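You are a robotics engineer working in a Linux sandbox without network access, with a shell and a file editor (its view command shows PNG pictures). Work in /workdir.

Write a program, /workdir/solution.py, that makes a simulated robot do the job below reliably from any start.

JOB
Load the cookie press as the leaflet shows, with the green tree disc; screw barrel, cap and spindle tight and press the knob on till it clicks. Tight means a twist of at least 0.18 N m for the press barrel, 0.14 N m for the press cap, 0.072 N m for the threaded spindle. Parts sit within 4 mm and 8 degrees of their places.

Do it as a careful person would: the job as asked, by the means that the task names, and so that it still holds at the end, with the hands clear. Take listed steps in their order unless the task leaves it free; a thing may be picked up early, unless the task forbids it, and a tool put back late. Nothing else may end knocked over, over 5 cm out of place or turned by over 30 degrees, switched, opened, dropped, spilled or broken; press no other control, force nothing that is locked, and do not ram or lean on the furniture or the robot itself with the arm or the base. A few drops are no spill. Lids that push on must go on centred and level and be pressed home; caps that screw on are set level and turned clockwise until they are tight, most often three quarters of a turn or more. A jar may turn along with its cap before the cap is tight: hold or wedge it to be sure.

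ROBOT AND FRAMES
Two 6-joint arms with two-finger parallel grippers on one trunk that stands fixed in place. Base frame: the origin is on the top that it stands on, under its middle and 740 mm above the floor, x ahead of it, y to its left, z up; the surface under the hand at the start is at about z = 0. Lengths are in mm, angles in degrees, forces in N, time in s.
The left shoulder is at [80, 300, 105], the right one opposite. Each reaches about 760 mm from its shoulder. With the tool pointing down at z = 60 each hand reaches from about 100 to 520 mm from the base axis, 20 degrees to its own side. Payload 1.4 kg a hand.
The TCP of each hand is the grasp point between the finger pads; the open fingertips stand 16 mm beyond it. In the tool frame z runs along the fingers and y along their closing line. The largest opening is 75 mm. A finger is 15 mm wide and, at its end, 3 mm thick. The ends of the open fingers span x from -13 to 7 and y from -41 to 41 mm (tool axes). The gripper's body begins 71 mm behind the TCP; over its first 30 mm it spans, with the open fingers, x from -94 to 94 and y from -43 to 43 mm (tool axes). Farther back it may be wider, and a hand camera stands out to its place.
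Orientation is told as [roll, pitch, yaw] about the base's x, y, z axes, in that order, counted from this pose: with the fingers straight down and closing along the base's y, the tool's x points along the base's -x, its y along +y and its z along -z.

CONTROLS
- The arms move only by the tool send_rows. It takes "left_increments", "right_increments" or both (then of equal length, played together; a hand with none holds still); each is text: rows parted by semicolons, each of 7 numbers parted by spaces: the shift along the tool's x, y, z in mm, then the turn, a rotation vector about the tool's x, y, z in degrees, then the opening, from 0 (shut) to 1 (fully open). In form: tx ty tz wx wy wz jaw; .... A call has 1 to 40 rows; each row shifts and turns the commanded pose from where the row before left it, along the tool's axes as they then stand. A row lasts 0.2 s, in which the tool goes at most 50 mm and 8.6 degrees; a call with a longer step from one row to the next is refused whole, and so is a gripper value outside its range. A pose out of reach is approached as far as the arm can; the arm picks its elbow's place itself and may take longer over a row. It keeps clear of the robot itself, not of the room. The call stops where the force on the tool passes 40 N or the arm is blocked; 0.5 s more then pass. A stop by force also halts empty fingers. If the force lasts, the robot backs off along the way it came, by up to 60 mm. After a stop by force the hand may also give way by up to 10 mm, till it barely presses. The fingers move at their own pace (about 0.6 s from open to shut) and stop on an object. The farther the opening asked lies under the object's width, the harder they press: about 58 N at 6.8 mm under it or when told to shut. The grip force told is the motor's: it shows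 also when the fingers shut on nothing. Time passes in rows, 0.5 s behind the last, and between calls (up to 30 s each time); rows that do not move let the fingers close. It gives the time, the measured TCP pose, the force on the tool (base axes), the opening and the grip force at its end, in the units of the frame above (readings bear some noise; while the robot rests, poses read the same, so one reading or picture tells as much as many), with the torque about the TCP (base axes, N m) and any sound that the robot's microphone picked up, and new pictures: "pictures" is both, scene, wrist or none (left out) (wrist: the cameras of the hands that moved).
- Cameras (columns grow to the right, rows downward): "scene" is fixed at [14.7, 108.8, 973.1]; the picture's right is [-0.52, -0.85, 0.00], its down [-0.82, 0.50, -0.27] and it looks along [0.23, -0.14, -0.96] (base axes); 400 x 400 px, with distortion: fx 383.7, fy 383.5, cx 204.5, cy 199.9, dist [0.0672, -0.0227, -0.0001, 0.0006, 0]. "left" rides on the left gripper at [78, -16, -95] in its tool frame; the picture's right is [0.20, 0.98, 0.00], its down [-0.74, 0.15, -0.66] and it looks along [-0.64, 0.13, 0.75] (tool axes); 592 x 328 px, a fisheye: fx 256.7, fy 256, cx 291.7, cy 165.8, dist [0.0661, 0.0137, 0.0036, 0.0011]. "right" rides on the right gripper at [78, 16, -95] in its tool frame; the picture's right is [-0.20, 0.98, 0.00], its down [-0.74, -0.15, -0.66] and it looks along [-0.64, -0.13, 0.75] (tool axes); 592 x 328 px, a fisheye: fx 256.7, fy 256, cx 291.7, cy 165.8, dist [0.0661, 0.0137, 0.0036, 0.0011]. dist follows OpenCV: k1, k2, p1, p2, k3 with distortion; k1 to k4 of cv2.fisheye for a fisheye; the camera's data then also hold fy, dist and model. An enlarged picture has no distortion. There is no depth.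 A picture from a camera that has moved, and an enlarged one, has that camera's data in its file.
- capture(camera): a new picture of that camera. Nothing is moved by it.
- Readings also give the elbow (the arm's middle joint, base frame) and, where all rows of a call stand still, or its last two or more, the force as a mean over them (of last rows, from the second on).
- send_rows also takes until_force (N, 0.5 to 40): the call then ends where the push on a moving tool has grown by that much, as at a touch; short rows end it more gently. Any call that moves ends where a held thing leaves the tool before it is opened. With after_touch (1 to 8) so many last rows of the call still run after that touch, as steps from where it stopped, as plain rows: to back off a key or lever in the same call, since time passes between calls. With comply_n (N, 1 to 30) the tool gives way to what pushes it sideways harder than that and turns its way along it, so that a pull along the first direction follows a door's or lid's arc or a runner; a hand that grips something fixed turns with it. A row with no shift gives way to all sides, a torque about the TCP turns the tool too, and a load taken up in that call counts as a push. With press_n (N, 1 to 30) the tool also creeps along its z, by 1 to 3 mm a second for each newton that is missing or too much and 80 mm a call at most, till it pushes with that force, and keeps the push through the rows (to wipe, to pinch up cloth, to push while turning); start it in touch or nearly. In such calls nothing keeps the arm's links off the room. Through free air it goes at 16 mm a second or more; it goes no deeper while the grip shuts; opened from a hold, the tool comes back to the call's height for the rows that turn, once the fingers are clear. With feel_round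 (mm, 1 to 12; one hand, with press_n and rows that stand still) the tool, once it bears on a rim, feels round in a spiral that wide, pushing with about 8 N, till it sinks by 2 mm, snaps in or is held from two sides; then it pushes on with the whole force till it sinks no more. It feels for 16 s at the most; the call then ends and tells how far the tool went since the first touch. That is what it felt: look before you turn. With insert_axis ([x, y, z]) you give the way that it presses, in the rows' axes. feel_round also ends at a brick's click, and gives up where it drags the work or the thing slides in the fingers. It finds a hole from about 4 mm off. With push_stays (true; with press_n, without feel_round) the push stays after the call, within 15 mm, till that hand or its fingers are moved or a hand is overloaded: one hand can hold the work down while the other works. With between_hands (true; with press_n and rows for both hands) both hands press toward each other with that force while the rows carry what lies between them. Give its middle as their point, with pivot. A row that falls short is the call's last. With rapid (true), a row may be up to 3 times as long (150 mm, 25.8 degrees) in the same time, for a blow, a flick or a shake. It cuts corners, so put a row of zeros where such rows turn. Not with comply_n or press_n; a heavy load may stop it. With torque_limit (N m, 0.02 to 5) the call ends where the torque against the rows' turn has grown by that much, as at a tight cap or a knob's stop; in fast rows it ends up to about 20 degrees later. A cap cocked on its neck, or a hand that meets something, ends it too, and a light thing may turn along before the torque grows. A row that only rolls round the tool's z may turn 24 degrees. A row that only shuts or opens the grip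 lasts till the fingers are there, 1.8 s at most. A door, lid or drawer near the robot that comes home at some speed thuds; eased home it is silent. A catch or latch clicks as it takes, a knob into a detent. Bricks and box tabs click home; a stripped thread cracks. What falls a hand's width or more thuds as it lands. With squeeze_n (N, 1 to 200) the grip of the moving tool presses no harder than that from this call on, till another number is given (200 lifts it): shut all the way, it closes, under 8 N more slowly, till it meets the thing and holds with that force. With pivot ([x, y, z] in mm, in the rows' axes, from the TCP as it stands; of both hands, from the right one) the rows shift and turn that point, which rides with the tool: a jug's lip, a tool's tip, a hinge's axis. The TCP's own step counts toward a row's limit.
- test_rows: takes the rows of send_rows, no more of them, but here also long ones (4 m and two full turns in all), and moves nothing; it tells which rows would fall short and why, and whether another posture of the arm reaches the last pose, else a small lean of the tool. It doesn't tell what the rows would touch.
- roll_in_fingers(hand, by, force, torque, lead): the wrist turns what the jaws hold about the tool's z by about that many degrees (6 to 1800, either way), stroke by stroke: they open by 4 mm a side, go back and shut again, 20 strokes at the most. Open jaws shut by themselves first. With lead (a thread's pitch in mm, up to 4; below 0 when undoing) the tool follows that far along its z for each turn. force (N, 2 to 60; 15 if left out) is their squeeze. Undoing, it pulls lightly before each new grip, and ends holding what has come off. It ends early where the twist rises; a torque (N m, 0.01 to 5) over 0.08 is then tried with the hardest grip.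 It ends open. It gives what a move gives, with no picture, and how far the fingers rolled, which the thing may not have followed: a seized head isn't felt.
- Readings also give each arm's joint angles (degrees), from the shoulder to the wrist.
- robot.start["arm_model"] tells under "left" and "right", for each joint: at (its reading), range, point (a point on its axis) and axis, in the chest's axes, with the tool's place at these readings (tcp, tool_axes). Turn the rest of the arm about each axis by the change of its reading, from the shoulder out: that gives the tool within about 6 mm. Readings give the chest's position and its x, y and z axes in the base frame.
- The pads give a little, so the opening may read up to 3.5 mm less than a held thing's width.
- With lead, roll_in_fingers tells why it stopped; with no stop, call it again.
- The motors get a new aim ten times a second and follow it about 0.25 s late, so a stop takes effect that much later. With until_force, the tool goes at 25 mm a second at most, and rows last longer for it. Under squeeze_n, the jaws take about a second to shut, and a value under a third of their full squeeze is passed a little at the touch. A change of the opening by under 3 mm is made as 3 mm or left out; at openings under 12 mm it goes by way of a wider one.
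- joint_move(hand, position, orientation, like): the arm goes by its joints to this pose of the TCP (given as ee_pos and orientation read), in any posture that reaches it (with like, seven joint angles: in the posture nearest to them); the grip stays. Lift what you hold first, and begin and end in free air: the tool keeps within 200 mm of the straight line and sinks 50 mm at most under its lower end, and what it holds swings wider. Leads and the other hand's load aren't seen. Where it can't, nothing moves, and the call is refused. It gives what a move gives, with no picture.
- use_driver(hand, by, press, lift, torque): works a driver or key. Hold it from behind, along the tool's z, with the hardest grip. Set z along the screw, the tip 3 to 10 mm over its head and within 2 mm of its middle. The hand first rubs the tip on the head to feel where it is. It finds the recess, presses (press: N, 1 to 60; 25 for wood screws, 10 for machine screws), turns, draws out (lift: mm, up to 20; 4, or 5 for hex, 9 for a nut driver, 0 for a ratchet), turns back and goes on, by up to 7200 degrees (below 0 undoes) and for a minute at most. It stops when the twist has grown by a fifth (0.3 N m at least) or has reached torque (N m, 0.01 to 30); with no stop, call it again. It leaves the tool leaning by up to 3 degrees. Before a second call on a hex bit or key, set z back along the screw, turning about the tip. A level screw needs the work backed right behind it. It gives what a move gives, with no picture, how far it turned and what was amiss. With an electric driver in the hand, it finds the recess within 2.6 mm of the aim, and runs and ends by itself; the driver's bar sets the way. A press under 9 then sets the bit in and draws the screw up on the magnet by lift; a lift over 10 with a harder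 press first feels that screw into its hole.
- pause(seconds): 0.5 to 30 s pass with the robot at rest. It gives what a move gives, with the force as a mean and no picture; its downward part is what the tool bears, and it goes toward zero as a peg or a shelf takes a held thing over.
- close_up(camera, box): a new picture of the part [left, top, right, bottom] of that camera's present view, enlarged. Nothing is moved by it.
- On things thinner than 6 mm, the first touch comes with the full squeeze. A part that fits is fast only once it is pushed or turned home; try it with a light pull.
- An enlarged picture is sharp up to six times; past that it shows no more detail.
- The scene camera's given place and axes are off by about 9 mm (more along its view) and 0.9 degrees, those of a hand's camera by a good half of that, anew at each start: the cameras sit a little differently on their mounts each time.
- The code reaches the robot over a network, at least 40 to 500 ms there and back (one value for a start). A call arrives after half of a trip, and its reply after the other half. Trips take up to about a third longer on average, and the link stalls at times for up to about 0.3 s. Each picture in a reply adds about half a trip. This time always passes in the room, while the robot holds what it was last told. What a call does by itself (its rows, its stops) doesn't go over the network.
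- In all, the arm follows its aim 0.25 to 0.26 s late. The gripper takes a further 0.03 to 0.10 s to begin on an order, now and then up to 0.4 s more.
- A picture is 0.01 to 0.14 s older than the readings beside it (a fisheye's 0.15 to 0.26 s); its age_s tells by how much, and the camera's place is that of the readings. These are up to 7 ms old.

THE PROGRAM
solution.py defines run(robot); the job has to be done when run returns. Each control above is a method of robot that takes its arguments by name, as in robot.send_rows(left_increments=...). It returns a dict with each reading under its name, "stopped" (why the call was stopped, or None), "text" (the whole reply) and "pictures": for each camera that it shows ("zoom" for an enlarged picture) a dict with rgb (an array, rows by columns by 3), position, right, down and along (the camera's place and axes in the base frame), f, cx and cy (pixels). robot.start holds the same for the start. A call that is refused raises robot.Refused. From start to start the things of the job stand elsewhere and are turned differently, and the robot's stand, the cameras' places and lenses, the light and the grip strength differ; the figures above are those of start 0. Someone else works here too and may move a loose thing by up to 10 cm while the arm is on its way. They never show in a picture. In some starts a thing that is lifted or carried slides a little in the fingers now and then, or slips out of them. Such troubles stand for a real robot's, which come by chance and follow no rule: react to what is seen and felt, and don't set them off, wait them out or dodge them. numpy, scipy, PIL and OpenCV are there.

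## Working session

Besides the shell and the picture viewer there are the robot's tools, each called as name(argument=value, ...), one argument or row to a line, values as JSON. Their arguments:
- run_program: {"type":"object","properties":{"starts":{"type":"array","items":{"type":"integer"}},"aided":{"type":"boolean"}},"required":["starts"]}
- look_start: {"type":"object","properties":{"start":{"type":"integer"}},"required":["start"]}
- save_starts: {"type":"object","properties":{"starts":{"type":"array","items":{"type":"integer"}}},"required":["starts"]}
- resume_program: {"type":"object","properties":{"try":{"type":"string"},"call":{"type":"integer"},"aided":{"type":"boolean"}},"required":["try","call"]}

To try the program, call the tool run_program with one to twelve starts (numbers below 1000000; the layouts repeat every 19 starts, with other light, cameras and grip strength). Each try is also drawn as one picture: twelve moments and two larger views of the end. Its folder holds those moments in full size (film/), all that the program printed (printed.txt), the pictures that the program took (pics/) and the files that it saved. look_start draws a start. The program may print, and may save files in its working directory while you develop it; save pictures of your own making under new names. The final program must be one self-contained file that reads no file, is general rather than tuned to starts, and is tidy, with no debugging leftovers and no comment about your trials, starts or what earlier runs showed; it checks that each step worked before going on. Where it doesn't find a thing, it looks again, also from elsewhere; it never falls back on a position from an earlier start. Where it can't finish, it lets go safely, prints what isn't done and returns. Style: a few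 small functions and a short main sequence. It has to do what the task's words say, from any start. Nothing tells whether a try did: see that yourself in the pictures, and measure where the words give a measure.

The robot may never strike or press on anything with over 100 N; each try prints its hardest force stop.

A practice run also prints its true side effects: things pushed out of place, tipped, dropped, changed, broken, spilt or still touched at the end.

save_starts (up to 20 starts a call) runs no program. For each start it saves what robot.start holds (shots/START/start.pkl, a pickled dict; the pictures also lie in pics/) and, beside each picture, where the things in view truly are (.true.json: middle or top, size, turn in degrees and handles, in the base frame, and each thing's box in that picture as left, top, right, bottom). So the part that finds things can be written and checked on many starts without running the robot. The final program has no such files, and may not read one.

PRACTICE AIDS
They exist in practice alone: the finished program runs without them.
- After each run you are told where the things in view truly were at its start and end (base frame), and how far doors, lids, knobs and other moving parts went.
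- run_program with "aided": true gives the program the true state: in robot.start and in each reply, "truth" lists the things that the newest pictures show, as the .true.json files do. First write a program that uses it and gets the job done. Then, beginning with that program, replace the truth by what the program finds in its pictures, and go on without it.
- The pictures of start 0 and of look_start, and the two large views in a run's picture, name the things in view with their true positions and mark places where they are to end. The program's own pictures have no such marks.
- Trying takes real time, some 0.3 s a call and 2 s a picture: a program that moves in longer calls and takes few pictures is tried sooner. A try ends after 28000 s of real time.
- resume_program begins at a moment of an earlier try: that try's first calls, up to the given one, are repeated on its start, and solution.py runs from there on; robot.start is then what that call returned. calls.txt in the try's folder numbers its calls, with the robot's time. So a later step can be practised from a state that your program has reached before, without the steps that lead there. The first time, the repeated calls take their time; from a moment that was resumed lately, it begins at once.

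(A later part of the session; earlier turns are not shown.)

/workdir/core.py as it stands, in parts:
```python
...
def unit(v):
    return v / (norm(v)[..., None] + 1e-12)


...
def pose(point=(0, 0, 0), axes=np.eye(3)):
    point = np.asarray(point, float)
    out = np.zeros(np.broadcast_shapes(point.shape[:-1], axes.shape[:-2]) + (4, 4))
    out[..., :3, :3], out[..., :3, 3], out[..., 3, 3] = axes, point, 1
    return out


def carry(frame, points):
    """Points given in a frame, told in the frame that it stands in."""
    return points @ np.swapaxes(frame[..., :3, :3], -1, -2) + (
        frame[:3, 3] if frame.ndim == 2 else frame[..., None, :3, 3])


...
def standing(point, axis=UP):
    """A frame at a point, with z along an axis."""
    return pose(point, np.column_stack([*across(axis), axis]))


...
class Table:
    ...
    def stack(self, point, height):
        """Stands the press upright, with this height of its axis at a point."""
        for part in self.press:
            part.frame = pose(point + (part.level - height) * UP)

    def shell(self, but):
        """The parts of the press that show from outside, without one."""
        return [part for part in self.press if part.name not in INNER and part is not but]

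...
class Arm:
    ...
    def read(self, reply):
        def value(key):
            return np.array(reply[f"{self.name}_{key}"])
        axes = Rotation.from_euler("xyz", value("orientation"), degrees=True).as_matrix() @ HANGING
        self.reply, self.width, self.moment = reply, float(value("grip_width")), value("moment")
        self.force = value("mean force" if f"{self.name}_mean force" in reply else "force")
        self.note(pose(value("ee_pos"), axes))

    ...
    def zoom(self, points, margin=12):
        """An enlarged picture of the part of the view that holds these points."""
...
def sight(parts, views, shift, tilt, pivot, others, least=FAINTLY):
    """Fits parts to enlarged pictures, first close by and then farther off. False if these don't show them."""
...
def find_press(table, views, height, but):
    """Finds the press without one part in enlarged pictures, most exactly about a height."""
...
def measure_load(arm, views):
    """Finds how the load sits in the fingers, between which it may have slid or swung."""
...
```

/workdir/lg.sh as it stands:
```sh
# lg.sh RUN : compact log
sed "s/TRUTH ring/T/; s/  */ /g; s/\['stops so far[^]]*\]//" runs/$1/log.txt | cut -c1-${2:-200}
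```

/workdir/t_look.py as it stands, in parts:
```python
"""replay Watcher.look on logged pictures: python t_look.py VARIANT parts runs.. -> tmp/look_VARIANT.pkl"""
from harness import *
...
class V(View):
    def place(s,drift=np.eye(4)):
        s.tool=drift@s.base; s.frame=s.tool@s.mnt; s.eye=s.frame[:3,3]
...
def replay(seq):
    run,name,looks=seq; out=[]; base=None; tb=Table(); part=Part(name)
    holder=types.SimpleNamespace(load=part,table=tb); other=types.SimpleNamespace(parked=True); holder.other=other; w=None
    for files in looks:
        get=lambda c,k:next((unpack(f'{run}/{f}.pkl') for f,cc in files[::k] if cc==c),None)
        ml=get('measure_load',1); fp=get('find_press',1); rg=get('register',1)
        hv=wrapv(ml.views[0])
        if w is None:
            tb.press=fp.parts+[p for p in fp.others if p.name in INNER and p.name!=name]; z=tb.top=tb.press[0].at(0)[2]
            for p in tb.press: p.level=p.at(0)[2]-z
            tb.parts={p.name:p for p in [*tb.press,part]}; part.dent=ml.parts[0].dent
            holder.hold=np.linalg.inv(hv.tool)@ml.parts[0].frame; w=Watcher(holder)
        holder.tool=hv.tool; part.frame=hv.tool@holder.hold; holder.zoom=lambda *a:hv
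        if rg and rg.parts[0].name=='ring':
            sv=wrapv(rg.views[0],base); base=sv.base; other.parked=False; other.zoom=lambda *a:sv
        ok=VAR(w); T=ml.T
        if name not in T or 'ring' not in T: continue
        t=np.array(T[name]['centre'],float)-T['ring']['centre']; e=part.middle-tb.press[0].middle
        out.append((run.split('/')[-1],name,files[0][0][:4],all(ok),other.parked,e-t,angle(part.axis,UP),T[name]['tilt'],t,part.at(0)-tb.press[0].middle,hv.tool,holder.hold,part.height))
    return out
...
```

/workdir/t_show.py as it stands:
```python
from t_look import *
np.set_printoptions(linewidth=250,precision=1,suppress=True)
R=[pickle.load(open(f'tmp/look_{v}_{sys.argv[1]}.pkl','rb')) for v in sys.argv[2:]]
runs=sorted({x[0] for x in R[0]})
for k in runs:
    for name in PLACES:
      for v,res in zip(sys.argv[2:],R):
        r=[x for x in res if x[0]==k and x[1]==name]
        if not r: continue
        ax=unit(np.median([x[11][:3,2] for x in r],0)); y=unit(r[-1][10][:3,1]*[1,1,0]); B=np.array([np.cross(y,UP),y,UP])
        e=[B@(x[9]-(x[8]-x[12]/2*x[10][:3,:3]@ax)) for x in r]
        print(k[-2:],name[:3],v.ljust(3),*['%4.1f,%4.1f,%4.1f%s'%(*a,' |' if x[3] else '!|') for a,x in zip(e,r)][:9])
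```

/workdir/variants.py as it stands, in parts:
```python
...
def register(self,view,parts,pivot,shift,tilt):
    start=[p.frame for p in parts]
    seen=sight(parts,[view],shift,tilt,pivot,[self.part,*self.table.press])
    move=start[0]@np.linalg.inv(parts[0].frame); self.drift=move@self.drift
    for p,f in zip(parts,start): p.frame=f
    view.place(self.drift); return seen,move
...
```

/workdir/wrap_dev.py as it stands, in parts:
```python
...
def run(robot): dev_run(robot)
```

```bash
cd /workdir; sleep 120; cat tmp/look1.txt | tail -8; ps aux | grep t_look | wc -l; sh lg.sh 044_start75 230 | grep -v "^ #" | sed -n 1,140p
```

```text
disc 41 fail 0 lat mean 0.68 p90 1.14 max 1.38 scatter 0.40 z -0.17 sd 0.32 scatter 0.24 worst 66f049:0.9 75f049:0.9 69f046:0.8 68f053:0.7 76f131:0.7 76f100:0.7
barrel 113 fail 3 lat mean 1.85 p90 2.48 max 9.82 scatter 2.05 z -0.66 sd 1.17 scatter 1.10 worst 75f214:7.6 75f201:7.5 75f220:7.1 75f208:7.0 75f117:5.8 75f099:5.6
dough 52 fail 8 lat mean 2.49 p90 3.67 max 22.91 scatter 3.22 z -0.89 sd 1.78 scatter 1.17 worst 79f195:21.3 79f220:4.1 79f214:3.4 79f208:3.1 69f178:2.8 79f232:2.5
piston 34 fail 0 lat mean 1.17 p90 1.99 max 3.78 scatter 0.62 z -1.08 sd 0.61 scatter 0.34 worst 79f286:1.4 69f222:1.4 71f328:1.3 71f325:0.9 76f485:0.9 79f283:0.8
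cap 45 fail 0 lat mean 2.34 p90 4.37 max 6.86 scatter 1.31 z -2.45 sd 2.48 scatter 2.31 worst 71f431:5.4 71f436:3.3 69f260:2.9 71f434:2.5 71f442:2.1 71f397:2.1
knob 37 fail 1 lat mean 1.05 p90 1.58 max 4.20 scatter 0.97 z -0.03 sd 0.37 scatter 0.30 worst 76f863:5.1 76f885:1.3 70f661:1.1 76f882:0.7 79f662:0.7 69f586:0.7
4
<< find disc 0.19
<< find cross disc 0.19
<< find star disc 0.15
<< find knob 0.16
<< find cap 0.23
<< find ring 0.17
<< find dough 0.29
<< find barrel 0.26
<< find piston 0.19
<< find spindle 0.24
<< chart disc [174. 105. 26.] t1 cross disc [180. 43. 26.] t2 star disc [170. 167. 25.] t1 knob [ 193. -296. 22.] t1 cap [ 299. -180. 23.] t1 ring [196. -74. 13.] t0 dough [305. 150. 49.] t1 barrel [299. 7. 31.] t83 piston [ 163. 
>> assemble 36 DISC cpu 52
<< stance left score 16.0 pitch 12 aside False
 fit f038_001_disc find_near [0.55, 0.55] at [175. 105. 25.9] moved [ 0.6 -0.2 1.2] tilt 0.6 by 1.5 | T [184. 101. 23.] t0 y-87
 fit f046_002_disc measure_load [0.57, 0.58] at [175.8 105.4 76.4] moved [0. 0.5 0.4] tilt 0.9 by 0.4 | T [184. 101. 73.] t0 y-87
<< take left w 46.1 | T [184. 101. 73.] t0 y-87
>> put_in 46 disc left
<< astray [1.3 9.2 0.4] | T [-1. -1. 39.] t1 y-123
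<< vantages right score 7.5
<< watcher right dist 265 slant 68 ease 10 side 55
 fit f049_003_ring find_press [0.47, 0.48] at [195.6 -75.2 5.9] moved [-0.4 -0.9 4.2] tilt 0.9 by 0.9 | T [200. -79. 11.] t0 y-67
 fit f050_004_ring register [0.42, 0.42] at [195. -73.4 4.5] moved [-0.8 1.5 -1.4] tilt 0.0 by 0.0 | T [200. -79. 11.] t0 y-67
 fit f050_005_disc measure_load [0.5, 0.5] at [195.7 -76.8 44.5] moved [ 0.1 0.1 -0. ] tilt 0.1 by 0.5 | T [-1. -2. 40.] t1 y-123
 fit f050_006_disc register [0.41, 0.41] at [195.7 -77.5 44.7] moved [-0. -0.8 0.3] tilt 0.1 by 0.0 | T [-1. -2. 40.] t1 y-123
 fit f050_007_ring find_press [0.46, 0.46] at [195.5 -74.8 5.9] moved [-0.2 0.1 3.9] tilt 0.6 by 0.6 | T [200. -79. 11.] t0 y-67
<< look (True, True) est [-0.1 -2. 38.5] drift [ 0.9 -0.8 1.2] | T [-1. -2. 40.] t1 y-123
<< astray [ 2. 10. 0.1] | T [-1. -2. 40.] t1 y-123
 fit f056_008_ring register [0.46, 0.46] at [196.3 -73.5 5.3] moved [ 0.5 1.2 -0.6] tilt 0.1 by 0.1 | T [200. -79. 11.] t0 y-67
 fit f056_009_disc measure_load [0.47, 0.47] at [194.7 -72.5 33. ] moved [-0.5 0.3 0.2] tilt 1.0 by 0.5 | T [-2. 1. 29.] t1 y-123
 fit f056_010_disc register [0.43, 0.43] at [193.9 -73.1 33.2] moved [-0.7 -0.6 0.1] tilt 1.0 by 0.0 | T [-2. 1. 29.] t1 y-123
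 fit f056_011_ring find_press [0.44, 0.44] at [196.7 -73.8 5.7] moved [1.1 0.9 3.2] tilt 0.6 by 0.6 | T [200. -79. 11.] t0 y-67
<< look (True, True) est [-2.3 1.3 27.3] drift [ 1. -1.4 1.7] | T [-2. 1. 29.] t1 y-123
<< astray [ 2.6 -1.2 1. ] | T [-2. 1. 29.] t1 y-123
 fit f062_012_ring register [0.44, 0.45] at [196.9 -74.3 5.8] moved [-0. -0.5 0.1] tilt 0.1 by 0.1 | T [200. -79. 11.] t0 y-67
 fit f062_013_disc measure_load [0.51, 0.51] at [196. -74.4 33.4] moved [ 0.7 -0. -0.1] tilt 0.6 by 0.6 | T [ 0. 0. 29.] t1 y-123
 fit f062_014_disc register [0.47, 0.47] at [196.7 -75.1 33.8] moved [ 0.6 -0.7 0.4] tilt 0.6 by 0.0 | T [ 0. 0. 29.] t1 y-123
 fit f062_015_ring find_press [0.47, 0.47] at [195.6 -74.6 5.8] moved [-1.3 -0.7 2.9] tilt 0.5 by 0.5 | T [200. -79. 11.] t0 y-67
<< look (True, True) est [ 0.3 0. 27.7] drift [ 0.4 -0.2 1.2] | T [ 0. 0. 29.] t1 y-123
<< astray [ 0.3 -0.8 0.6] | T [ 0. 0. 29.] t1 y-123
<< astray [ 0.3 27.7 0.6] | T [ 0. 0. 29.] t1 y-123
<< vantages left score 18.0
 fit f067_016_ring find_press [0.43, 0.44] at [194.9 -74.6 6.1] moved [-0.8 -0.1 2.8] tilt 0.6 by 0.6 | T [200. -79. 11.] t0 y-67
<< colour_shows True
<< astray [0. 0. 0.] | T [ 0. 0. 11.] t0 y-123
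<< assemble | T [ 0. 0. 11.] t0 y-123
>> assemble 67 BARREL cpu 64
<< vantages right score 13.7
<< vantages left score 18.5
 fit f069_017_barrel find_near [0.43, 0.43] at [271.4 -36. 31.2] moved [-0.1 1.4 4.8] tilt 84.6 by 1.7 | T [305. -1. 30.] t98 y-160
<< rim_edge 21.8 0.22
<< rim_edge 21 0.41
<< tell_ends axis [-0.53 -0.84 -0.09] | T [305. -1. 30.] t98 y-160
<< stance right score 14.5 pitch -55 aside False
<< stance right score 14.5 pitch -55 aside False
 fit f074_018_barrel find_near [0.4, 0.4] at [329. 53.9 40.3] moved [ 3. 1.1 -3.1] tilt 98.0 by 2.9 | T [305. -1. 30.] t98 y-160
 fit f081_019_barrel measure_load [0.36, 0.29] at [328. 52. 88.3] moved [-0.5 -1.5 -0.2] tilt 97.0 by 0.9 | T [306. -2. 78.] t97 y-159
<< take right w 46.4 | T [306. -2. 78.] t97 y-159
>> put_in 81 barrel right
<< astray [ 1.8 24.4 0.5] | T [-4. -2. 95.] t2 y-52
<< vantages left score 12.1
<< watcher left dist 246 slant 59 ease 23 side 30
 fit f086_020_ring find_press FAILED [0.16, 0.16] at [195. -74.5 3.7] moved [0. 0. 0.] tilt 0.0 by 0.0 | T [200. -79. 11.] t0 y-67
 fit f087_021_ring register [0.3, 0.3] at [197. -74. 7.] moved [2. 0.5 3.3] tilt 0.1 by 0.1 | T [200. -79. 11.] t0 y-67
 fit f087_022_barrel measure_load [0.31, 0.34] at [192.8 -76.4 46. ] moved [-2.8 0.3 -1.8] tilt 1.6 by 1.8 | T [-4. -2. 95.] t2 y-52
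 fit f087_023_barrel register [0.4, 0.41] at [193.3 -75.2 46.8] moved [0.4 1.2 0.8] tilt 1.6 by 0.0 | T [-4. -2. 95.] t2 y-52
 fit f087_024_ring find_press [0.27, 0.27] at [195.6 -73.9 4.1] moved [0.6 0.6 0.4] tilt 0.1 by 0.1 | T [200. -79. 11.] t0 y-67
<< look (True, True) est [-2.8 -2.5 41.9] drift [-2.4 -1.7 -4.1] | T [-4. -2. 95.] t2 y-52
<< astray [ 3.8 14.9 1.6] | T [-4. -2. 95.] t2 y-52
 fit f093_025_ring register [0.35, 0.35] at [194.2 -76.4 2. ] moved [-1.4 -2.5 -2.1] tilt 0.0 by 0.0 | T [200. -79. 11.] t0 y-67
 fit f093_026_barrel measure_load [0.3, 0.3] at [194.2 -75.2 31.4] moved [-0.4 -0.6 0.2] tilt 0.8 by 0.8 | T [-3. 0. 81.] t3 y-52
 fit f093_027_barrel register [0.36, 0.41] at [196.8 -71.2 34.7] moved [2.4 4.2 3.3] tilt 0.9 by 0.4 | T [-3. 0. 81.] t3 y-52
 fit f093_028_ring find_press [0.27, 0.27] at [195.5 -74. 3.9] moved [-0.2 -0.2 0.1] tilt 0.3 by 0.3 | T [200. -79. 11.] t0 y-67
<< look (True, True) est [-1.3 -1.1 27.5] drift [-3.7 -3.1 -5.3] | T [-3. 0. 81.] t3 y-52
<< astray [1.7 0.5 0.8] | T [-3. 0. 81.] t3 y-52
 fit f099_029_ring register [0.35, 0.35] at [193.6 -77.2 1.5] moved [-1.9 -3. -2.5] tilt 0.0 by 0.0 | T [200. -79. 11.] t0 y-67
 fit f099_030_barrel measure_load [0.29, 0.3] at [194.4 -74.8 29.5] moved [-0.1 -0.1 -0.2] tilt 0.3 by 0.2 | T [-2. 0. 79.] t3 y-52
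 fit f099_031_barrel register [0.35, 0.38] at [197.4 -70.6 33.1] moved [2.8 4.4 3.6] tilt 0.4 by 0.3 | T [-2. 0. 79.] t3 y-52
 fit f099_032_ring find_press [0.25, 0.26] at [196.8 -73.3 5.2] moved [1.3 0.9 1.4] tilt 0.3 by 0.3 | T [200. -79. 11.] t0 y-67
<< look (True, True) est [-2.3 -1.6 24.3] drift [-4.9 -4.3 -6.4] | T [-2. 0. 79.] t3 y-52
<< astray [ 2.9 -2.7 0.3] | T [-2. 0. 79.] t3 y-52
 fit f105_033_ring register [0.35, 0.35] at [192.3 -78.5 -0.1] moved [-4.4 -5.3 -5.3] tilt 0.0 by 0.0 | T [200. -79. 11.] t0 y-67
 fit f105_034_barrel measure_load [0.29, 0.3] at [197. -73.8 32.2] moved [-0.3 -0.1 0.3] tilt 0.9 by 0.3 | T [ 0. 1. 81.] t3 y-52
 fit f105_035_barrel register [0.35, 0.39] at [199.9 -69.2 35.8] moved [2.7 4.8 3.7] tilt 0.7 by 0.3 | T [ 0. 1. 81.] t3 y-52
 fit f105_036_ring find_press [0.23, 0.24] at [198.5 -73.2 6.3] moved [1.7 0.1 2.2] tilt 0.7 by 0.7 | T [200. -79. 11.] t0 y-67
<< look (True, True) est [-1.3 -0.8 25.9] drift [-3.3 -3.5 -4.8] | T [ 0. 1. 81.] t3 y-52
<< astray [ 1.5 -1.1 0.9] | T [ 0. 1. 81.] t3 y-52
 fit f111_037_ring register [0.37, 0.37] at [194.1 -77.3 1.9] moved [-4.2 -4.3 -4.4] tilt 0.0 by 0.0 | T [200. -79. 11.] t0 y-67
 fit f111_038_barrel measure_load [0.27, 0.27] at [198.3 -74.1 33.4] moved [ 0.9 -0.5 0. ] tilt 1.2 by 0.8 | T [ 0. 2. 82.] t3 y-52
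 fit f111_039_barrel register [0.38, 0.42] at [202.3 -68.1 38.3] moved [3.7 6.2 4.9] tilt 1.3 by 0.3 | T [ 0. 2. 82.] t3 y-52
 fit f111_040_ring find_press [0.25, 0.25] at [199.8 -73.3 6.6] moved [ 1.5 -0.3 2.1] tilt 0.2 by 0.2 | T [200. -79. 11.] t0 y-67
<< look (True, True) est [-1.5 -0.8 26.8] drift [-3.1 -5.2 -5.4] | T [ 0. 2. 82.] t3 y-52
<< astray [ 1.7 -0.2 1.2] | T [ 0. 2. 82.] t3 y-52
 fit f117_041_ring register [0.35, 0.34] at [194. -79.6 1.1] moved [-5.8 -6.2 -5.5] tilt 0.0 by 0.0 | T [200. -79. 11.] t0 y-67
 fit f117_042_barrel measure_load [0.29, 0.29] at [204.4 -73.8 32.4] moved [ 1.1 -0.9 0.4] tilt 2.2 by 2.0 | T [ 4. 2. 81.] t4 y-52
 fit f117_043_barrel register [0.4, 0.41] at [207.5 -68.4 36.7] moved [3.1 5.4 4.3] tilt 2.2 by 0.0 | T [ 4. 2. 81.] t4 y-52
 fit f117_044_ring find_press [0.25, 0.26] at [199.7 -72.9 7.2] moved [0. 0.4 2.3] tilt 0.7 by 0.7 | T [200. -79. 11.] t0 y-67
<< look (True, True) est [ 4.5 -0.9 25.2] drift [-0.4 -4.4 -4.2] | T [ 4. 2. 81.] t4 y-52
<< astray [ 4.5 -1.8 2.2] | T [ 4. 2. 81.] t4 y-52
 fit f123_045_ring register [0.39, 0.39] at [197.2 -78.2 2.8] moved [-2.7 -5.3 -4.4] tilt 0.0 by 0.0 | T [200. -79. 11.] t0 y-67
 fit f123_046_barrel measure_load [0.28, 0.28] at [200.1 -72.1 35.4] moved [ 0.3 -0.2 0.3] tilt 0.4 by 0.6 | T [ 1. 4. 84.] t3 y-52
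 fit f123_047_barrel register [0.43, 0.44] at [203.3 -66.1 39.7] moved [3.2 6. 4.3] tilt 0.4 by 0.0 | T [ 1. 4. 84.] t3 y-52
 fit f123_048_ring find_press [0.27, 0.28] at [199.3 -73. 7.9] moved [-0.4 -0.1 2.7] tilt 0.8 by 0.8 | T [200. -79. 11.] t0 y-67
<< look (True, True) est [ 0.4 1. 27.5] drift [-0.8 -5.1 -4.1] | T [ 1. 4. 84.] t3 y-52
<< astray [1. 0.5 0.4] | T [ 1. 4. 84.] t3 y-52
<< astray [ 1. 27.5 0.4] | T [ 1. 4. 84.] t3 y-52
 fit f126_049_ring register [0.32, 0.32] at [196.2 -78.9 2.6] moved [-3.4 -5.8 -5.4] tilt 0.0 by 0.0 | T [200. -78. 11.] t0 y-67
 fit f126_050_barrel measure_load [0.26, 0.26] at [199.5 -71.3 24.1] moved [ 0.3 0.1 -0.9] tilt 0.8 by 1.4 | T [ 0. 4. 74.] t4 y-52
 fit f126_051_barrel register [0.22, 0.28] at [201.9 -66.9 21.7] moved [ 2.5 4.3 -2.4] tilt 0.6 by 0.1 | T [ 0. 4. 74.] t4 y-52
 fit f126_052_ring find_press [0.23, 0.24] at [199. -72. 7.] moved [-0.7 1.1 1.4] tilt 0.3 by 0.3 | T [200. -78. 11.] t0 y-67
<< look (True, True) est [ 0.5 0.7 17.1] drift [ 0.2 -3.7 3.8] | T [ 0. 4. 74.] t4 y-52
<< astray [ 0.9 -0.3 0.8] | T [ 0. 4. 74.] t4 y-52
<< vantages right score 17.5
 fit f132_053_ring find_press [0.32, 0.32] at [196. -72.4 4.9] moved [-3.1 -0.4 -1. ] tilt 0.3 by 0.3 | T [200. -78. 11.] t0 y-67
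 fit f132_054_barrel find_near FAILED [0.17, 0.21] at [195.9 -72.5 22.3] moved [0. 0. 0.] tilt 0.0 by 0.0 | T [ 221. -132. 40.] t100 y62
 fit f132_055_barrel find_near FAILED [0.13, 0.19] at [195.9 -90.4 25.5] moved [0. 0. 0.] tilt 20.0 by 0.0 | T [ 221. -132. 40.] t100 y62
 fit f132_056_barrel find_near FAILED [0.12, 0.14] at [211.4 -81.5 25.5] moved [0. 0. 0.] tilt 20.0 by 0.0 | T [ 221. -132. 40.] t100 y62
 fit f132_057_barrel find_near FAILED [0.16, 0.16] at [211.4 -63.5 25.5] moved [0. 0. 0.] tilt 20.0 by 0.0 | T [ 221. -132. 40.] t100 y62
 fit f132_058_barrel find_near FAILED [0.15, 0.15] at [195.9 -54.5 25.5] moved [0. 0. 0.] tilt 20.0 by 0.0 | T [ 221. -132. 40.] t100 y62
 fit f132_059_barrel find_near FAILED [0.14, 0.24] at [180.3 -63.5 25.5] moved [0. 0. 0.] tilt 20.0 by 0.0 | T [ 221. -132. 40.] t100 y62
 fit f132_060_barrel find_near FAILED [0.19, 0.23] at [180.3 -81.5 25.5] moved [0. 0. 0.] tilt 20.0 by 0.0 | T [ 221. -132. 40.] t100 y62
!! barrel: the barrel is not where it should be
>> withdraw 132 left
>> withdraw 132 right
<< vantages right score 19.2
 fit f135_061_ring find_press [0.32, 0.32] at [195.5 -72. 4.8] moved [-0.4 0.5 -1. ] tilt 0.3 by 0.3 | T [200. -78. 11.] t0 y-67
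 fit f135_062_barrel find_near FAILED [0.18, 0.21] at [195.5 -72. 22.2] moved [0. 0. 0.] tilt 0.0 by 0.0 | T [ 221. -132. 40.] t100 y62
 fit f135_063_barrel find_near FAILED [0.14, 0.19] at [195.5 -90. 25.3] moved [0. 0. 0.] tilt 20.0 by 0.0 | T [ 221. -132. 40.] t100 y62
 fit f135_064_barrel find_near FAILED [0.13, 0.17] at [211. -81. 25.3] moved [0. 0. 0.] tilt 20.0 by 0.0 | T [ 221. -132. 40.] t100 y62
 fit f135_065_barrel find_near FAILED [0.15, 0.16] at [211. -63.1 25.3] moved [0. 0. 0.] tilt 20.0 by 0.0 | T [ 221. -132. 40.] t100 y62
 fit f135_066_barrel find_near FAILED [0.14, 0.14] at [195.5 -54.1 25.3] moved [0. 0. 0.] tilt 20.0 by 0.0 | T [ 221. -132. 40.] t100 y62
 fit f135_067_barrel find_near FAILED [0.14, 0.23] at [179.9 -63.1 25.3] moved [0. 0. 0.] tilt 20.0 by 0.0 | T [ 221. -132. 40.] t100 y62
 fit f135_068_barrel find_near FAILED [0.19, 0.23] at [179.9 -81. 25.3] moved [0. 0. 0.] tilt 20.0 by 0.0 | T [ 221. -132. 40.] t100 y62
!! barrel: the barrel is not where it should be
>> withdraw 135 left
>> withdraw 135 right
<< vantages right score 18.2
 fit f138_069_ring find_press [0.35, 0.35] at [195.9 -72.7 5.5] moved [ 0.4 -0.7 -0. ] tilt 0.2 by 0.2 | T [200. -78. 11.] t0 y-67
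 fit f138_070_barrel find_near FAILED [0.17, 0.18] at [195.8 -72.8 22.9] moved [0. 0. 0.] tilt 0.0 by 0.0 | T [ 221. -132. 40.] t100 y62
 fit f138_071_barrel find_near FAILED [0.14, 0.19] at [195.8 -90.7 26.1] moved [0. 0. 0.] tilt 20.0 by 0.0 | T [ 221. -132. 40.] t100 y62
 fit f138_072_barrel find_near FAILED [0.16, 0.18] at [211.4 -81.8 26.1] moved [0. 0. 0.] tilt 20.0 by 0.0 | T [ 221. -132. 40.] t100 y62
```

```bash
cd /workdir/runs; python ../mont.py ../tmp/m.png 2 0.6 044_start75/f111_038_barrel.jpg 044_start75/f111_040_ring.jpg 044_start75/f126_050_barrel.jpg 044_start75/f126_052_ring.jpg; cat ../tmp/look1.txt | tail -7
```

```text
disc 41 fail 0 lat mean 0.68 p90 1.14 max 1.38 scatter 0.40 z -0.17 sd 0.32 scatter 0.24 worst 66f049:0.9 75f049:0.9 69f046:0.8 68f053:0.7 76f131:0.7 76f100:0.7
barrel 113 fail 3 lat mean 1.85 p90 2.48 max 9.82 scatter 2.05 z -0.66 sd 1.17 scatter 1.10 worst 75f214:7.6 75f201:7.5 75f220:7.1 75f208:7.0 75f117:5.8 75f099:5.6
dough 52 fail 8 lat mean 2.49 p90 3.67 max 22.91 scatter 3.22 z -0.89 sd 1.78 scatter 1.17 worst 79f195:21.3 79f220:4.1 79f214:3.4 79f208:3.1 69f178:2.8 79f232:2.5
piston 34 fail 0 lat mean 1.17 p90 1.99 max 3.78 scatter 0.62 z -1.08 sd 0.61 scatter 0.34 worst 79f286:1.4 69f222:1.4 71f328:1.3 71f325:0.9 76f485:0.9 79f283:0.8
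cap 45 fail 0 lat mean 2.34 p90 4.37 max 6.86 scatter 1.31 z -2.45 sd 2.48 scatter 2.31 worst 71f431:5.4 71f436:3.3 69f260:2.9 71f434:2.5 71f442:2.1 71f397:2.1
knob 37 fail 1 lat mean 1.05 p90 1.58 max 4.20 scatter 0.97 z -0.03 sd 0.37 scatter 0.30 worst 76f863:5.1 76f885:1.3 70f661:1.1 76f882:0.7 79f662:0.7 69f586:0.7
```

View /workdir/tmp/m.png

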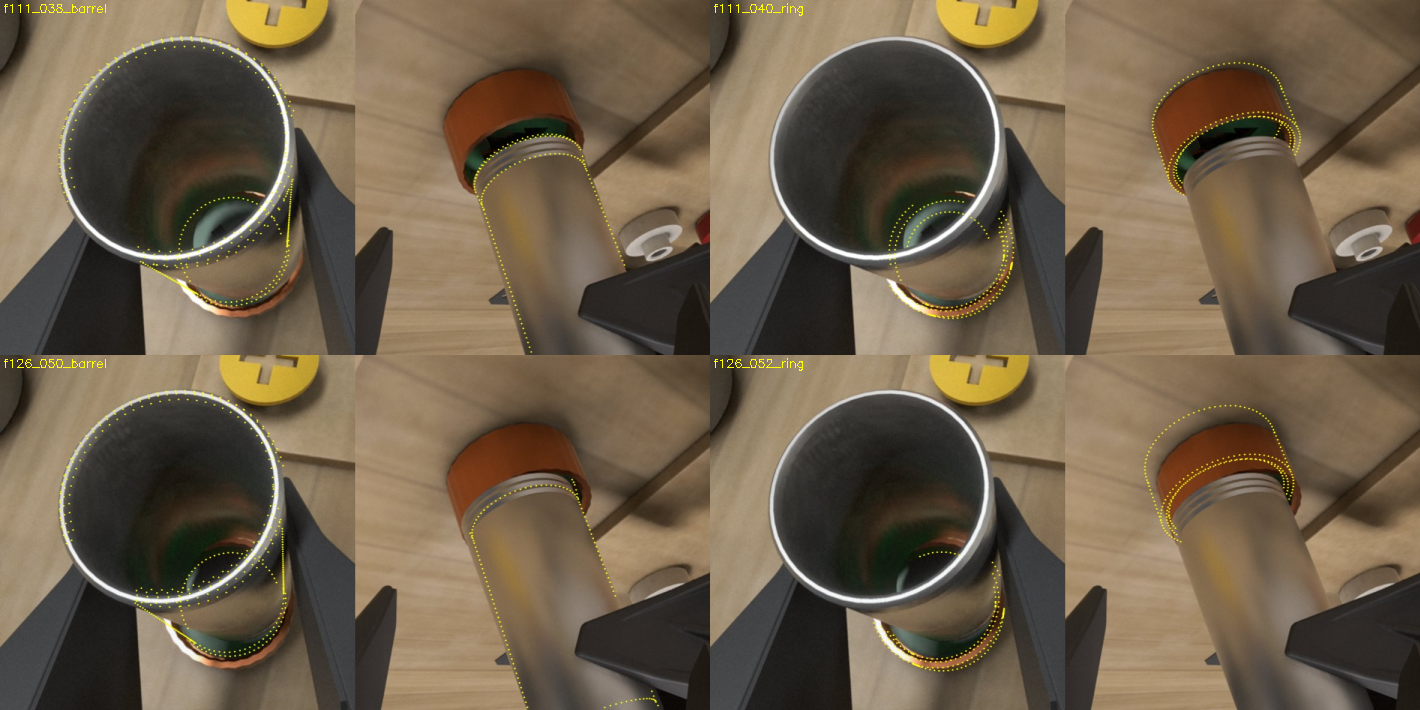

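```bash
cd /workdir; ls -la tmp/look_*; ps aux | grep t_look | head -3; python - <<'E'
import sys
sys.argv=['x','disc,barrel,dough,piston,cap,knob','v1z']
src=open('t_show.py').read().replace('[:9]','[:30]').replace("for name in PLACES:","for name in ['barrel']:")
exec(src)
E
grep -h "stance" runs/04[34]*/log.txt runs/03[45]*/log.txt | awk '{print $7,$9}' | sort | uniq -c | sort -rn | head -20
```

```text
-rw-r--r-- 1 agent agent  46042 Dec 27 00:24 tmp/look_old_spindle.pkl
-rw-r--r-- 1 agent agent  46042 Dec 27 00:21 tmp/look_v1_spindle.pkl
-rw-r--r-- 1 agent agent  46042 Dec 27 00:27 tmp/look_v1c_spindle.pkl
-rw-r--r-- 1 agent agent 180661 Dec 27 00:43 tmp/look_v1z_disc,barrel,dough,piston,cap,knob.pkl
-rw-r--r-- 1 agent agent  46042 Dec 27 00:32 tmp/look_v1z_spindle.pkl
69 bar v1z  2.1, 0.6, 0.5 |  1.3,-0.1,-0.7 |  1.5,-0.1,-1.1 |  1.6,-0.2,-1.2 |  1.6, 0.1,-1.0 |  1.3,-0.5,-0.3 | -0.3,-1.0,-1.2 |  0.2,-0.8,-1.0 |  0.4,-0.3,-0.5 |  0.0, 0.4,-0.1 |  0.4, 0.0,-0.6 |  1.3,-0.5,-0.8 |  1.4, 0.5, 0.1 |  0.8,-0.3,-0.0 |  1.2, 0.7,-0.2 |  0.9, 0.9,-0.3 |  1.1, 2.2, 0.9 |  0.7, 0.8, 0.3 |  0.9, 0.5,-0.3 |  0.2,-0.8,-0.8 |  0.8, 0.5,-0.3 |  0.2,-0.7,-0.4 |  0.6,-0.2,-0.3 |  0.4,-0.2,-0.2 |  0.1,-0.7,-1.0 |  0.8,-1.0,-0.8 | -0.3,-0.3,-0.4 |  0.5,-1.2,-1.5 |  1.4, 0.3,-0.6 |  2.4, 0.6, 0.1 |
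66 bar v1z  0.9,-0.3,-0.7 |  0.3,-0.4,-0.9 |  0.1,-2.3,-7.8 |  0.9,-0.8,-0.5 | -0.1,-2.0,-0.5 |
68 bar v1z  1.2, 0.1,-0.6 |  1.2, 0.5,-0.9 |  1.9, 0.8,-2.4 |  1.5, 1.5,-2.5 | -0.5,-0.5,-0.5 |  1.6, 1.0,-1.9 |  0.0, 0.1,-0.8 |
69 bar v1z  2.5, 0.1,-0.2 |  2.1,-0.5,-0.4 |  2.1,-1.0,-0.6 |  1.9, 0.3,-0.5 |  1.2, 0.9, 0.8 |
70 bar v1z -1.3, 2.3,-0.2 | -0.6, 1.9,-0.0 | -0.9, 1.5,-0.0 | -1.7, 2.3,-0.2 | -1.3, 1.3, 0.0 | -2.1, 1.1,-0.0 | -1.6, 0.6,-0.9 |
71 bar v1z  1.0, 0.6,-0.9 |  0.1, 1.1, 0.2 |  1.1, 0.9,-8.8 |  0.6, 0.9,-0.2 |  1.0, 0.1,-0.9 |  2.1,-0.6,-1.5 |  0.5, 0.6,-1.0 | -0.4, 2.1, 0.2 |
75 bar v1z  1.9, 5.2, 0.1!|  2.8, 5.0,-0.7!| -0.2,-0.2,-0.6 | -0.2, 0.1,-0.4 | -0.1,-0.2,-0.8 | -1.4, 0.5, 0.1 | -1.1, 1.1,-0.3 | -0.9, 1.3, 0.1 |  9.7, 1.8,-1.2 |  8.9, 1.4,-1.0 |  9.2, 0.9,-0.7 |  9.3, 2.1,-0.8 |  9.2, 2.8,-0.9 |
76 bar v1z -0.5, 0.9,-0.4 | -0.1, 1.6,-0.4 |  0.1, 1.1,-0.8 | -0.7, 1.5,-0.6 | -0.8, 0.7,-1.0 | -0.7, 1.0,-0.7 | -0.4, 1.2,-0.8 | -0.1, 1.1,-1.0 |
79 bar v1z  1.9,-0.2,-0.4!|  1.3,-0.4, 0.6 |  1.2, 1.1,-0.6 |  1.9, 1.3,-1.2 |  1.0, 0.3,-0.1 |  1.4, 0.2,-0.2 |  1.1, 0.2, 0.0 |
     28 12 False
     18 -55 False
     11 28 False
     11 20 False
      9 70 False
      8 -65 False
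      7 30 False
      5 63 False
      5 35 False
      5 - False
      3 -100 True
      2 45 False
      2 125 False
      1 80 True
      1 -45 False
      1 -115 True
```

```bash
cd /workdir; cat tmp/look1.txt | tail -6; ls runs/044_start75/ | grep -E "^f(19|2[0-2]).*jpg" | tr '\n' ' '; sh lg.sh 044_start75 200 | grep -v "^ #" | grep -E "look|stance|watcher|take|!!" | sed -n 20,60p
```

```text
disc 41 fail 0 lat mean 0.68 p90 1.14 max 1.38 scatter 0.40 z -0.17 sd 0.32 scatter 0.24 worst 66f049:0.9 75f049:0.9 69f046:0.8 68f053:0.7 76f131:0.7 76f100:0.7
barrel 113 fail 3 lat mean 1.85 p90 2.48 max 9.82 scatter 2.05 z -0.66 sd 1.17 scatter 1.10 worst 75f214:7.6 75f201:7.5 75f220:7.1 75f208:7.0 75f117:5.8 75f099:5.6
dough 52 fail 8 lat mean 2.49 p90 3.67 max 22.91 scatter 3.22 z -0.89 sd 1.78 scatter 1.17 worst 79f195:21.3 79f220:4.1 79f214:3.4 79f208:3.1 69f178:2.8 79f232:2.5
piston 34 fail 0 lat mean 1.17 p90 1.99 max 3.78 scatter 0.62 z -1.08 sd 0.61 scatter 0.34 worst 79f286:1.4 69f222:1.4 71f328:1.3 71f325:0.9 76f485:0.9 79f283:0.8
cap 45 fail 0 lat mean 2.34 p90 4.37 max 6.86 scatter 1.31 z -2.45 sd 2.48 scatter 2.31 worst 71f431:5.4 71f436:3.3 69f260:2.9 71f434:2.5 71f442:2.1 71f397:2.1
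knob 37 fail 1 lat mean 1.05 p90 1.58 max 4.20 scatter 0.97 z -0.03 sd 0.37 scatter 0.30 worst 76f863:5.1 76f885:1.3 70f661:1.1 76f882:0.7 79f662:0.7 69f586:0.7
f197_079_barrel.jpg f201_080_ring.jpg f202_081_ring.jpg f202_082_barrel.jpg f202_083_barrel.jpg f202_084_ring.jpg f208_085_ring.jpg f208_086_barrel.jpg f208_087_barrel.jpg f208_088_ring.jpg f214_089_ring.jpg f214_090_barrel.jpg f214_091_barrel.jpg f214_092_ring.jpg f220_093_ring.jpg f220_094_barrel.jpg f220_095_barrel.jpg f220_096_ring.jpg f223_097_ring.jpg f223_098_barrel.jpg f223_099_barrel.jpg f223_100_ring.jpg f228_101_ring.jpg f228_102_barrel.jpg !! barrel: the barrel is not where it should be
!! barrel: the barrel is not where it should be
<< stance right score 13.3 pitch -65 aside False
<< stance right score 13.3 pitch -65 aside False
<< take right w 46.1 | T [ 219. -132. 91.] t100 y67
<< watcher left dist 246 slant 59 ease 22 side 23
<< look (True, True) est [-5.5 -0.6 42.5] drift [ 1.7 -0.8 -3.1] | T [-6. 0. 96.] t0 y107
<< look (True, True) est [ 1.2 -2.3 25.7] drift [ 0.7 -2.2 -3.9] | T [ 0. -1. 80.] t1 y107
<< look (True, True) est [-1.3 1.8 25.8] drift [ 0. -1.7 -3.5] | T [-2. 2. 79.] t1 y107
<< look (True, True) est [-0. 0.8 28.7] drift [-0.4 -2.5 -4.2] | T [-1. 1. 82.] t1 y107
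<< look (True, True) est [-0.4 -1.8 10.3] drift [-0.2 -4.6 -1.8] | T [-1. 0. 70.] t1 y107
!! The barrel is tight: it took 0.28 N m.
<< stance left score 15.5 pitch 28 aside False
<< take left w 31.6 | T [313. 142. 128.] t0 y-4
<< watcher right dist 244 slant 74 ease 13 side 17
<< look (True, True) est [ -2.8 0.3 137.1] drift [3.1 2.2 5.5] | T [ -4. 0. 177.] t1 y-88
<< look (True, True) est [ -0.9 0.6 123.7] drift [2.6 0.9 5. ] | T [ -1. -2. 164.] t2 y-88
<< look (True, True) est [ 0.5 -0.9 124.1] drift [3.2 0.6 4.7] | T [ 0. -2. 164.] t1 y-88
<< look (True, True) est [ -0. 0.7 122.9] drift [ 2.6 -0.4 4.1] | T [ -1. 0. 163.] t1 y-88
<< look (True, True) est [ -0.7 0.9 104. ] drift [ 3.6 -0.3 2.8] | T [ -1. -1. 144.] t1 y-88
<< look (True, True) est [-3.1 4.8 57.8] drift [7. 1.2 0.9] | T [-1. -1. 98.] t1 y-88
<< stance none score 0 pitch - aside False
!! piston: there is no room to grip the piston as it lies
<< stance none score 0 pitch - aside False
!! piston: there is no room to grip the piston as it lies
```

```bash
cd /workdir/runs; python ../mont.py ../tmp/m.png 2 0.6 044_start75/f208_086_barrel.jpg 044_start75/f208_088_ring.jpg 044_start75/f223_098_barrel.jpg 044_start75/f223_100_ring.jpg; sh ../lg.sh ../runs/044_start75 200 2>/dev/null | head -0; cd ..; sh lg.sh 044_start75 200 | grep -E "f20[12]_|f208|f223"
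```

```text
 fit f201_080_ring find_press [0.28, 0.28] at [198.8 -72.6 4.9] moved [ 3. 0.1 -0.6] tilt 0.5 by 0.5 | T [200. -78. 11.] t0 y-67
 fit f202_081_ring register [0.28, 0.28] at [196.4 -73.7 6.8] moved [-2.5 -0.9 1.9] tilt 0.0 by 0.0 | T [200. -78. 11.] t0 y-67
 fit f202_082_barrel measure_load [0.4, 0.4] at [193.6 -73.4 47.5] moved [-1.6 0.9 -0.6] tilt 1.2 by 1.5 | T [-6. 0. 96.] t0 y107
 fit f202_083_barrel register [0.42, 0.43] at [194.5 -71.7 48.8] moved [0.9 1.7 1.3] tilt 1.2 by 0.0 | T [-6. 0. 96.] t0 y107
 fit f202_084_ring find_press [0.31, 0.31] at [199.1 -72.9 5. ] moved [ 0.2 -0.1 -0.4] tilt 0.2 by 0.2 | T [200. -78. 11.] t0 y-67
 fit f208_085_ring register [0.36, 0.36] at [198.3 -74.4 3.3] moved [-0.8 -1.6 -1.7] tilt 0.0 by 0.0 | T [200. -78. 11.] t0 y-67
 fit f208_086_barrel measure_load [0.37, 0.37] at [200.1 -74.8 31.1] moved [ 0.3 -0.6 0.3] tilt 1.0 by 0.6 | T [ 0. -1. 80.] t1 y107
 fit f208_087_barrel register [0.4, 0.42] at [201.9 -71.9 33.6] moved [1.8 3. 2.5] tilt 1.0 by 0.0 | T [ 0. -1. 80.] t1 y107
 fit f208_088_ring find_press [0.32, 0.32] at [198.6 -72.4 5.4] moved [-0.4 0.4 0.1] tilt 0.8 by 0.8 | T [200. -78. 11.] t0 y-67
 fit f223_097_ring register [0.28, 0.28] at [195.8 -74.9 2.1] moved [-2.7 -2. -2.9] tilt 0.0 by 0.0 | T [200. -77. 11.] t1 y-68
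 fit f223_098_barrel measure_load [0.35, 0.35] at [199. -73.6 19.4] moved [ 0.4 -0.6 -1.7] tilt 1.1 by 1.5 | T [-1. 0. 70.] t1 y107
 fit f223_099_barrel register [0.34, 0.34] at [201.5 -69.6 19.9] moved [2.5 4. 0.5] tilt 1.1 by 0.0 | T [-1. 0. 70.] t1 y107
 fit f223_100_ring find_press [0.25, 0.24] at [199.2 -71.7 9. ] moved [0.8 1.2 3.7] tilt 0.6 by 0.6 | T [200. -77. 11.] t1 y-68
```

View /workdir/tmp/m.png

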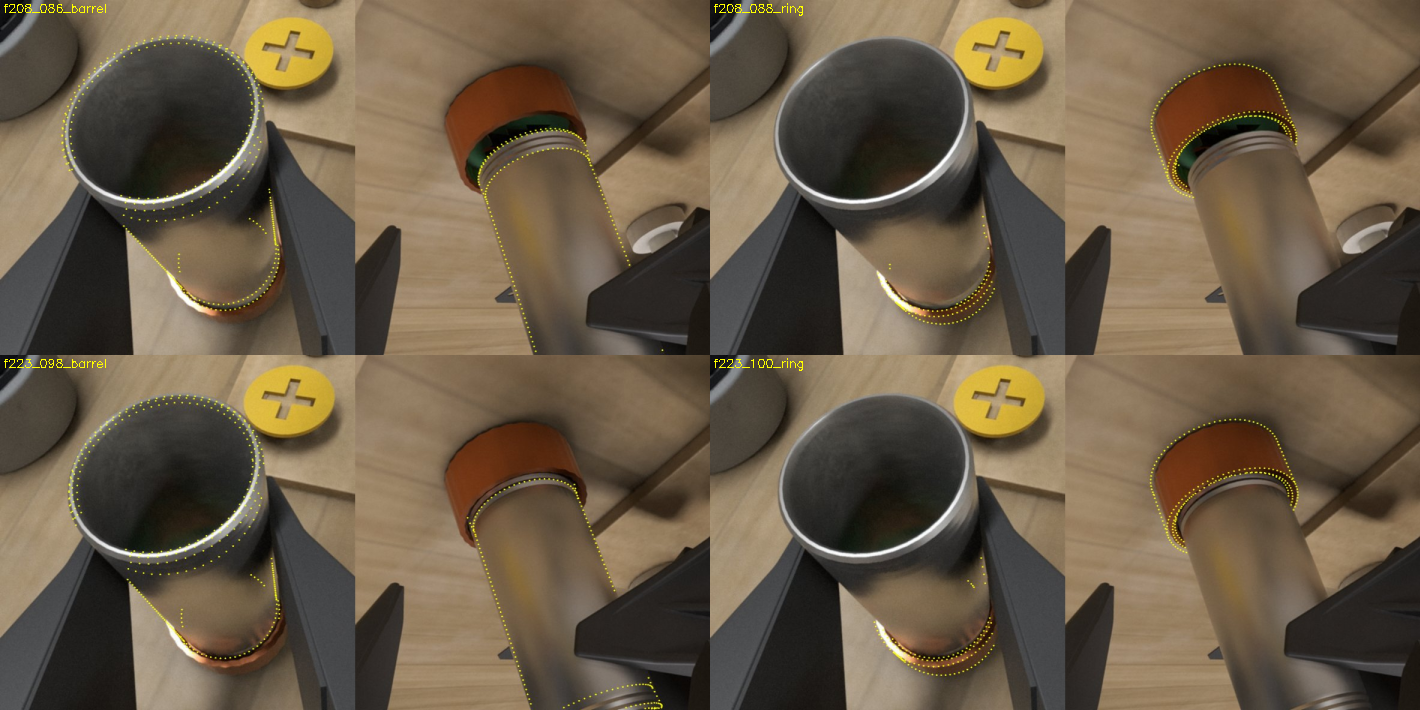

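```bash
cd /workdir; cat >> variants.py <<'E'
def v3(self,across=1.5,deep=2.5):
    table, part, ring = self.table, self.part, self.table.press[0]
    views=[self.holder.zoom()]
    if self.arm.parked or not self.steady:
        self.steady=find_press(table,views,self.rim,part)
        if self.arm.parked: return measure_load(self.holder,views),self.steady
        first=True
    else: first=False
    spot=ring.at(self.rim)
    self.drift = pose(spot - carry(np.linalg.inv(self.drift), spot))
    side=self.arm.zoom(); side.place(self.drift); views.append(side)
    line=lambda p: standing(p,unit(side.eye-p))
    register(self,side,table.shell(part),line(spot),3 if first else 1.5,self.rim/300)
    held=measure_load(self.holder,views)
    if held: register(self,side,[part],line(part.at(0)),across,0)
    for vs,shift in (([side],(across,across,1)),(views,(0.3,0.3,deep))):
        self.steady=sight(table.shell(part),vs,shift,(0,0,0),line(ring.at(self.rim)),[part,*table.press])
        table.stack(ring.at(self.rim),self.rim)
    return held,self.steady
v3z=v3
E
sleep 100; cat tmp/look1.txt | tail -6; ps aux | grep t_look | wc -l
```

```text
disc 41 fail 0 lat mean 0.72 p90 1.19 max 1.45 scatter 0.37 z -0.23 sd 0.31 scatter 0.24 worst 76f131:0.9 69f046:0.8 66f049:0.8 69f050:0.7 79f050:0.7 75f056:0.7
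barrel 113 fail 0 lat mean 2.15 p90 2.99 max 10.52 scatter 1.92 z -1.12 sd 1.12 scatter 0.65 worst 75f201:7.3 75f208:7.0 75f220:7.0 75f214:6.7 75f086:5.5 69f240:4.9
dough 52 fail 0 lat mean 1.61 p90 3.41 max 6.81 scatter 1.16 z -0.94 sd 0.72 scatter 0.34 worst 79f232:4.5 79f195:3.6 79f226:3.6 79f235:3.3 71f290:1.3 66f250:1.1
piston 34 fail 1 lat mean 0.75 p90 1.23 max 3.27 scatter 0.51 z -0.63 sd 0.58 scatter 0.38 worst 68f321:1.1 71f328:1.1 66f305:0.9 69f213:0.8 68f305:0.8 76f485:0.7
cap 45 fail 0 lat mean 1.00 p90 2.30 max 3.79 scatter 0.70 z -0.59 sd 0.53 scatter 0.45 worst 71f431:3.6 71f434:1.2 71f397:0.9 71f436:0.8 69f241:0.7 68f352:0.7
knob 37 fail 0 lat mean 1.00 p90 1.64 max 2.57 scatter 0.63 z 0.09 sd 0.50 scatter 0.33 worst 76f863:1.9 71f787:1.2 69f586:1.2 76f885:1.1 79f683:1.1 76f882:0.9
1
```

```bash
cd /workdir; python - <<'E'
s=open('t_look.py').read()
s=s.replace("out.append((run.split('/')[-1],name,","out.append((looks[0][0][0][1:4]+run.split('/')[-1],name,")
open('t_look.py','w').write(s)
s=open('variants.py').read()
s+="\noldz=old\n"
open('variants.py','w').write(s)
E
export OMP_NUM_THREADS=1; time python t_look.py v3z barrel,spindle,cap '044_*' 035_start69 2>&1 | tail
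```

```text
barrel 113 fail 0 lat mean 2.33 p90 4.18 max 6.32 scatter 1.27 z -1.24 sd 1.09 scatter 0.71 worst 75f117:4.0 69f261:3.9 69f271:3.7 69f266:3.6 69f251:3.6 69f256:3.1
cap 45 fail 0 lat mean 1.78 p90 4.00 max 6.69 scatter 1.37 z -1.15 sd 1.04 scatter 0.78 worst 71f397:3.6 71f454:3.4 71f404:3.3 71f434:3.2 71f436:3.2 71f448:3.0
spindle 43 fail 0 lat mean 1.50 p90 2.62 max 3.47 scatter 0.48 z 0.23 sd 0.26 scatter 0.22 worst 68f443:1.3 71f532:1.2 71f557:0.9 66f431:0.9 70f429:0.7 71f545:0.7
real	7m11.869s
user	13m18.796s
sys	0m0.975s
```

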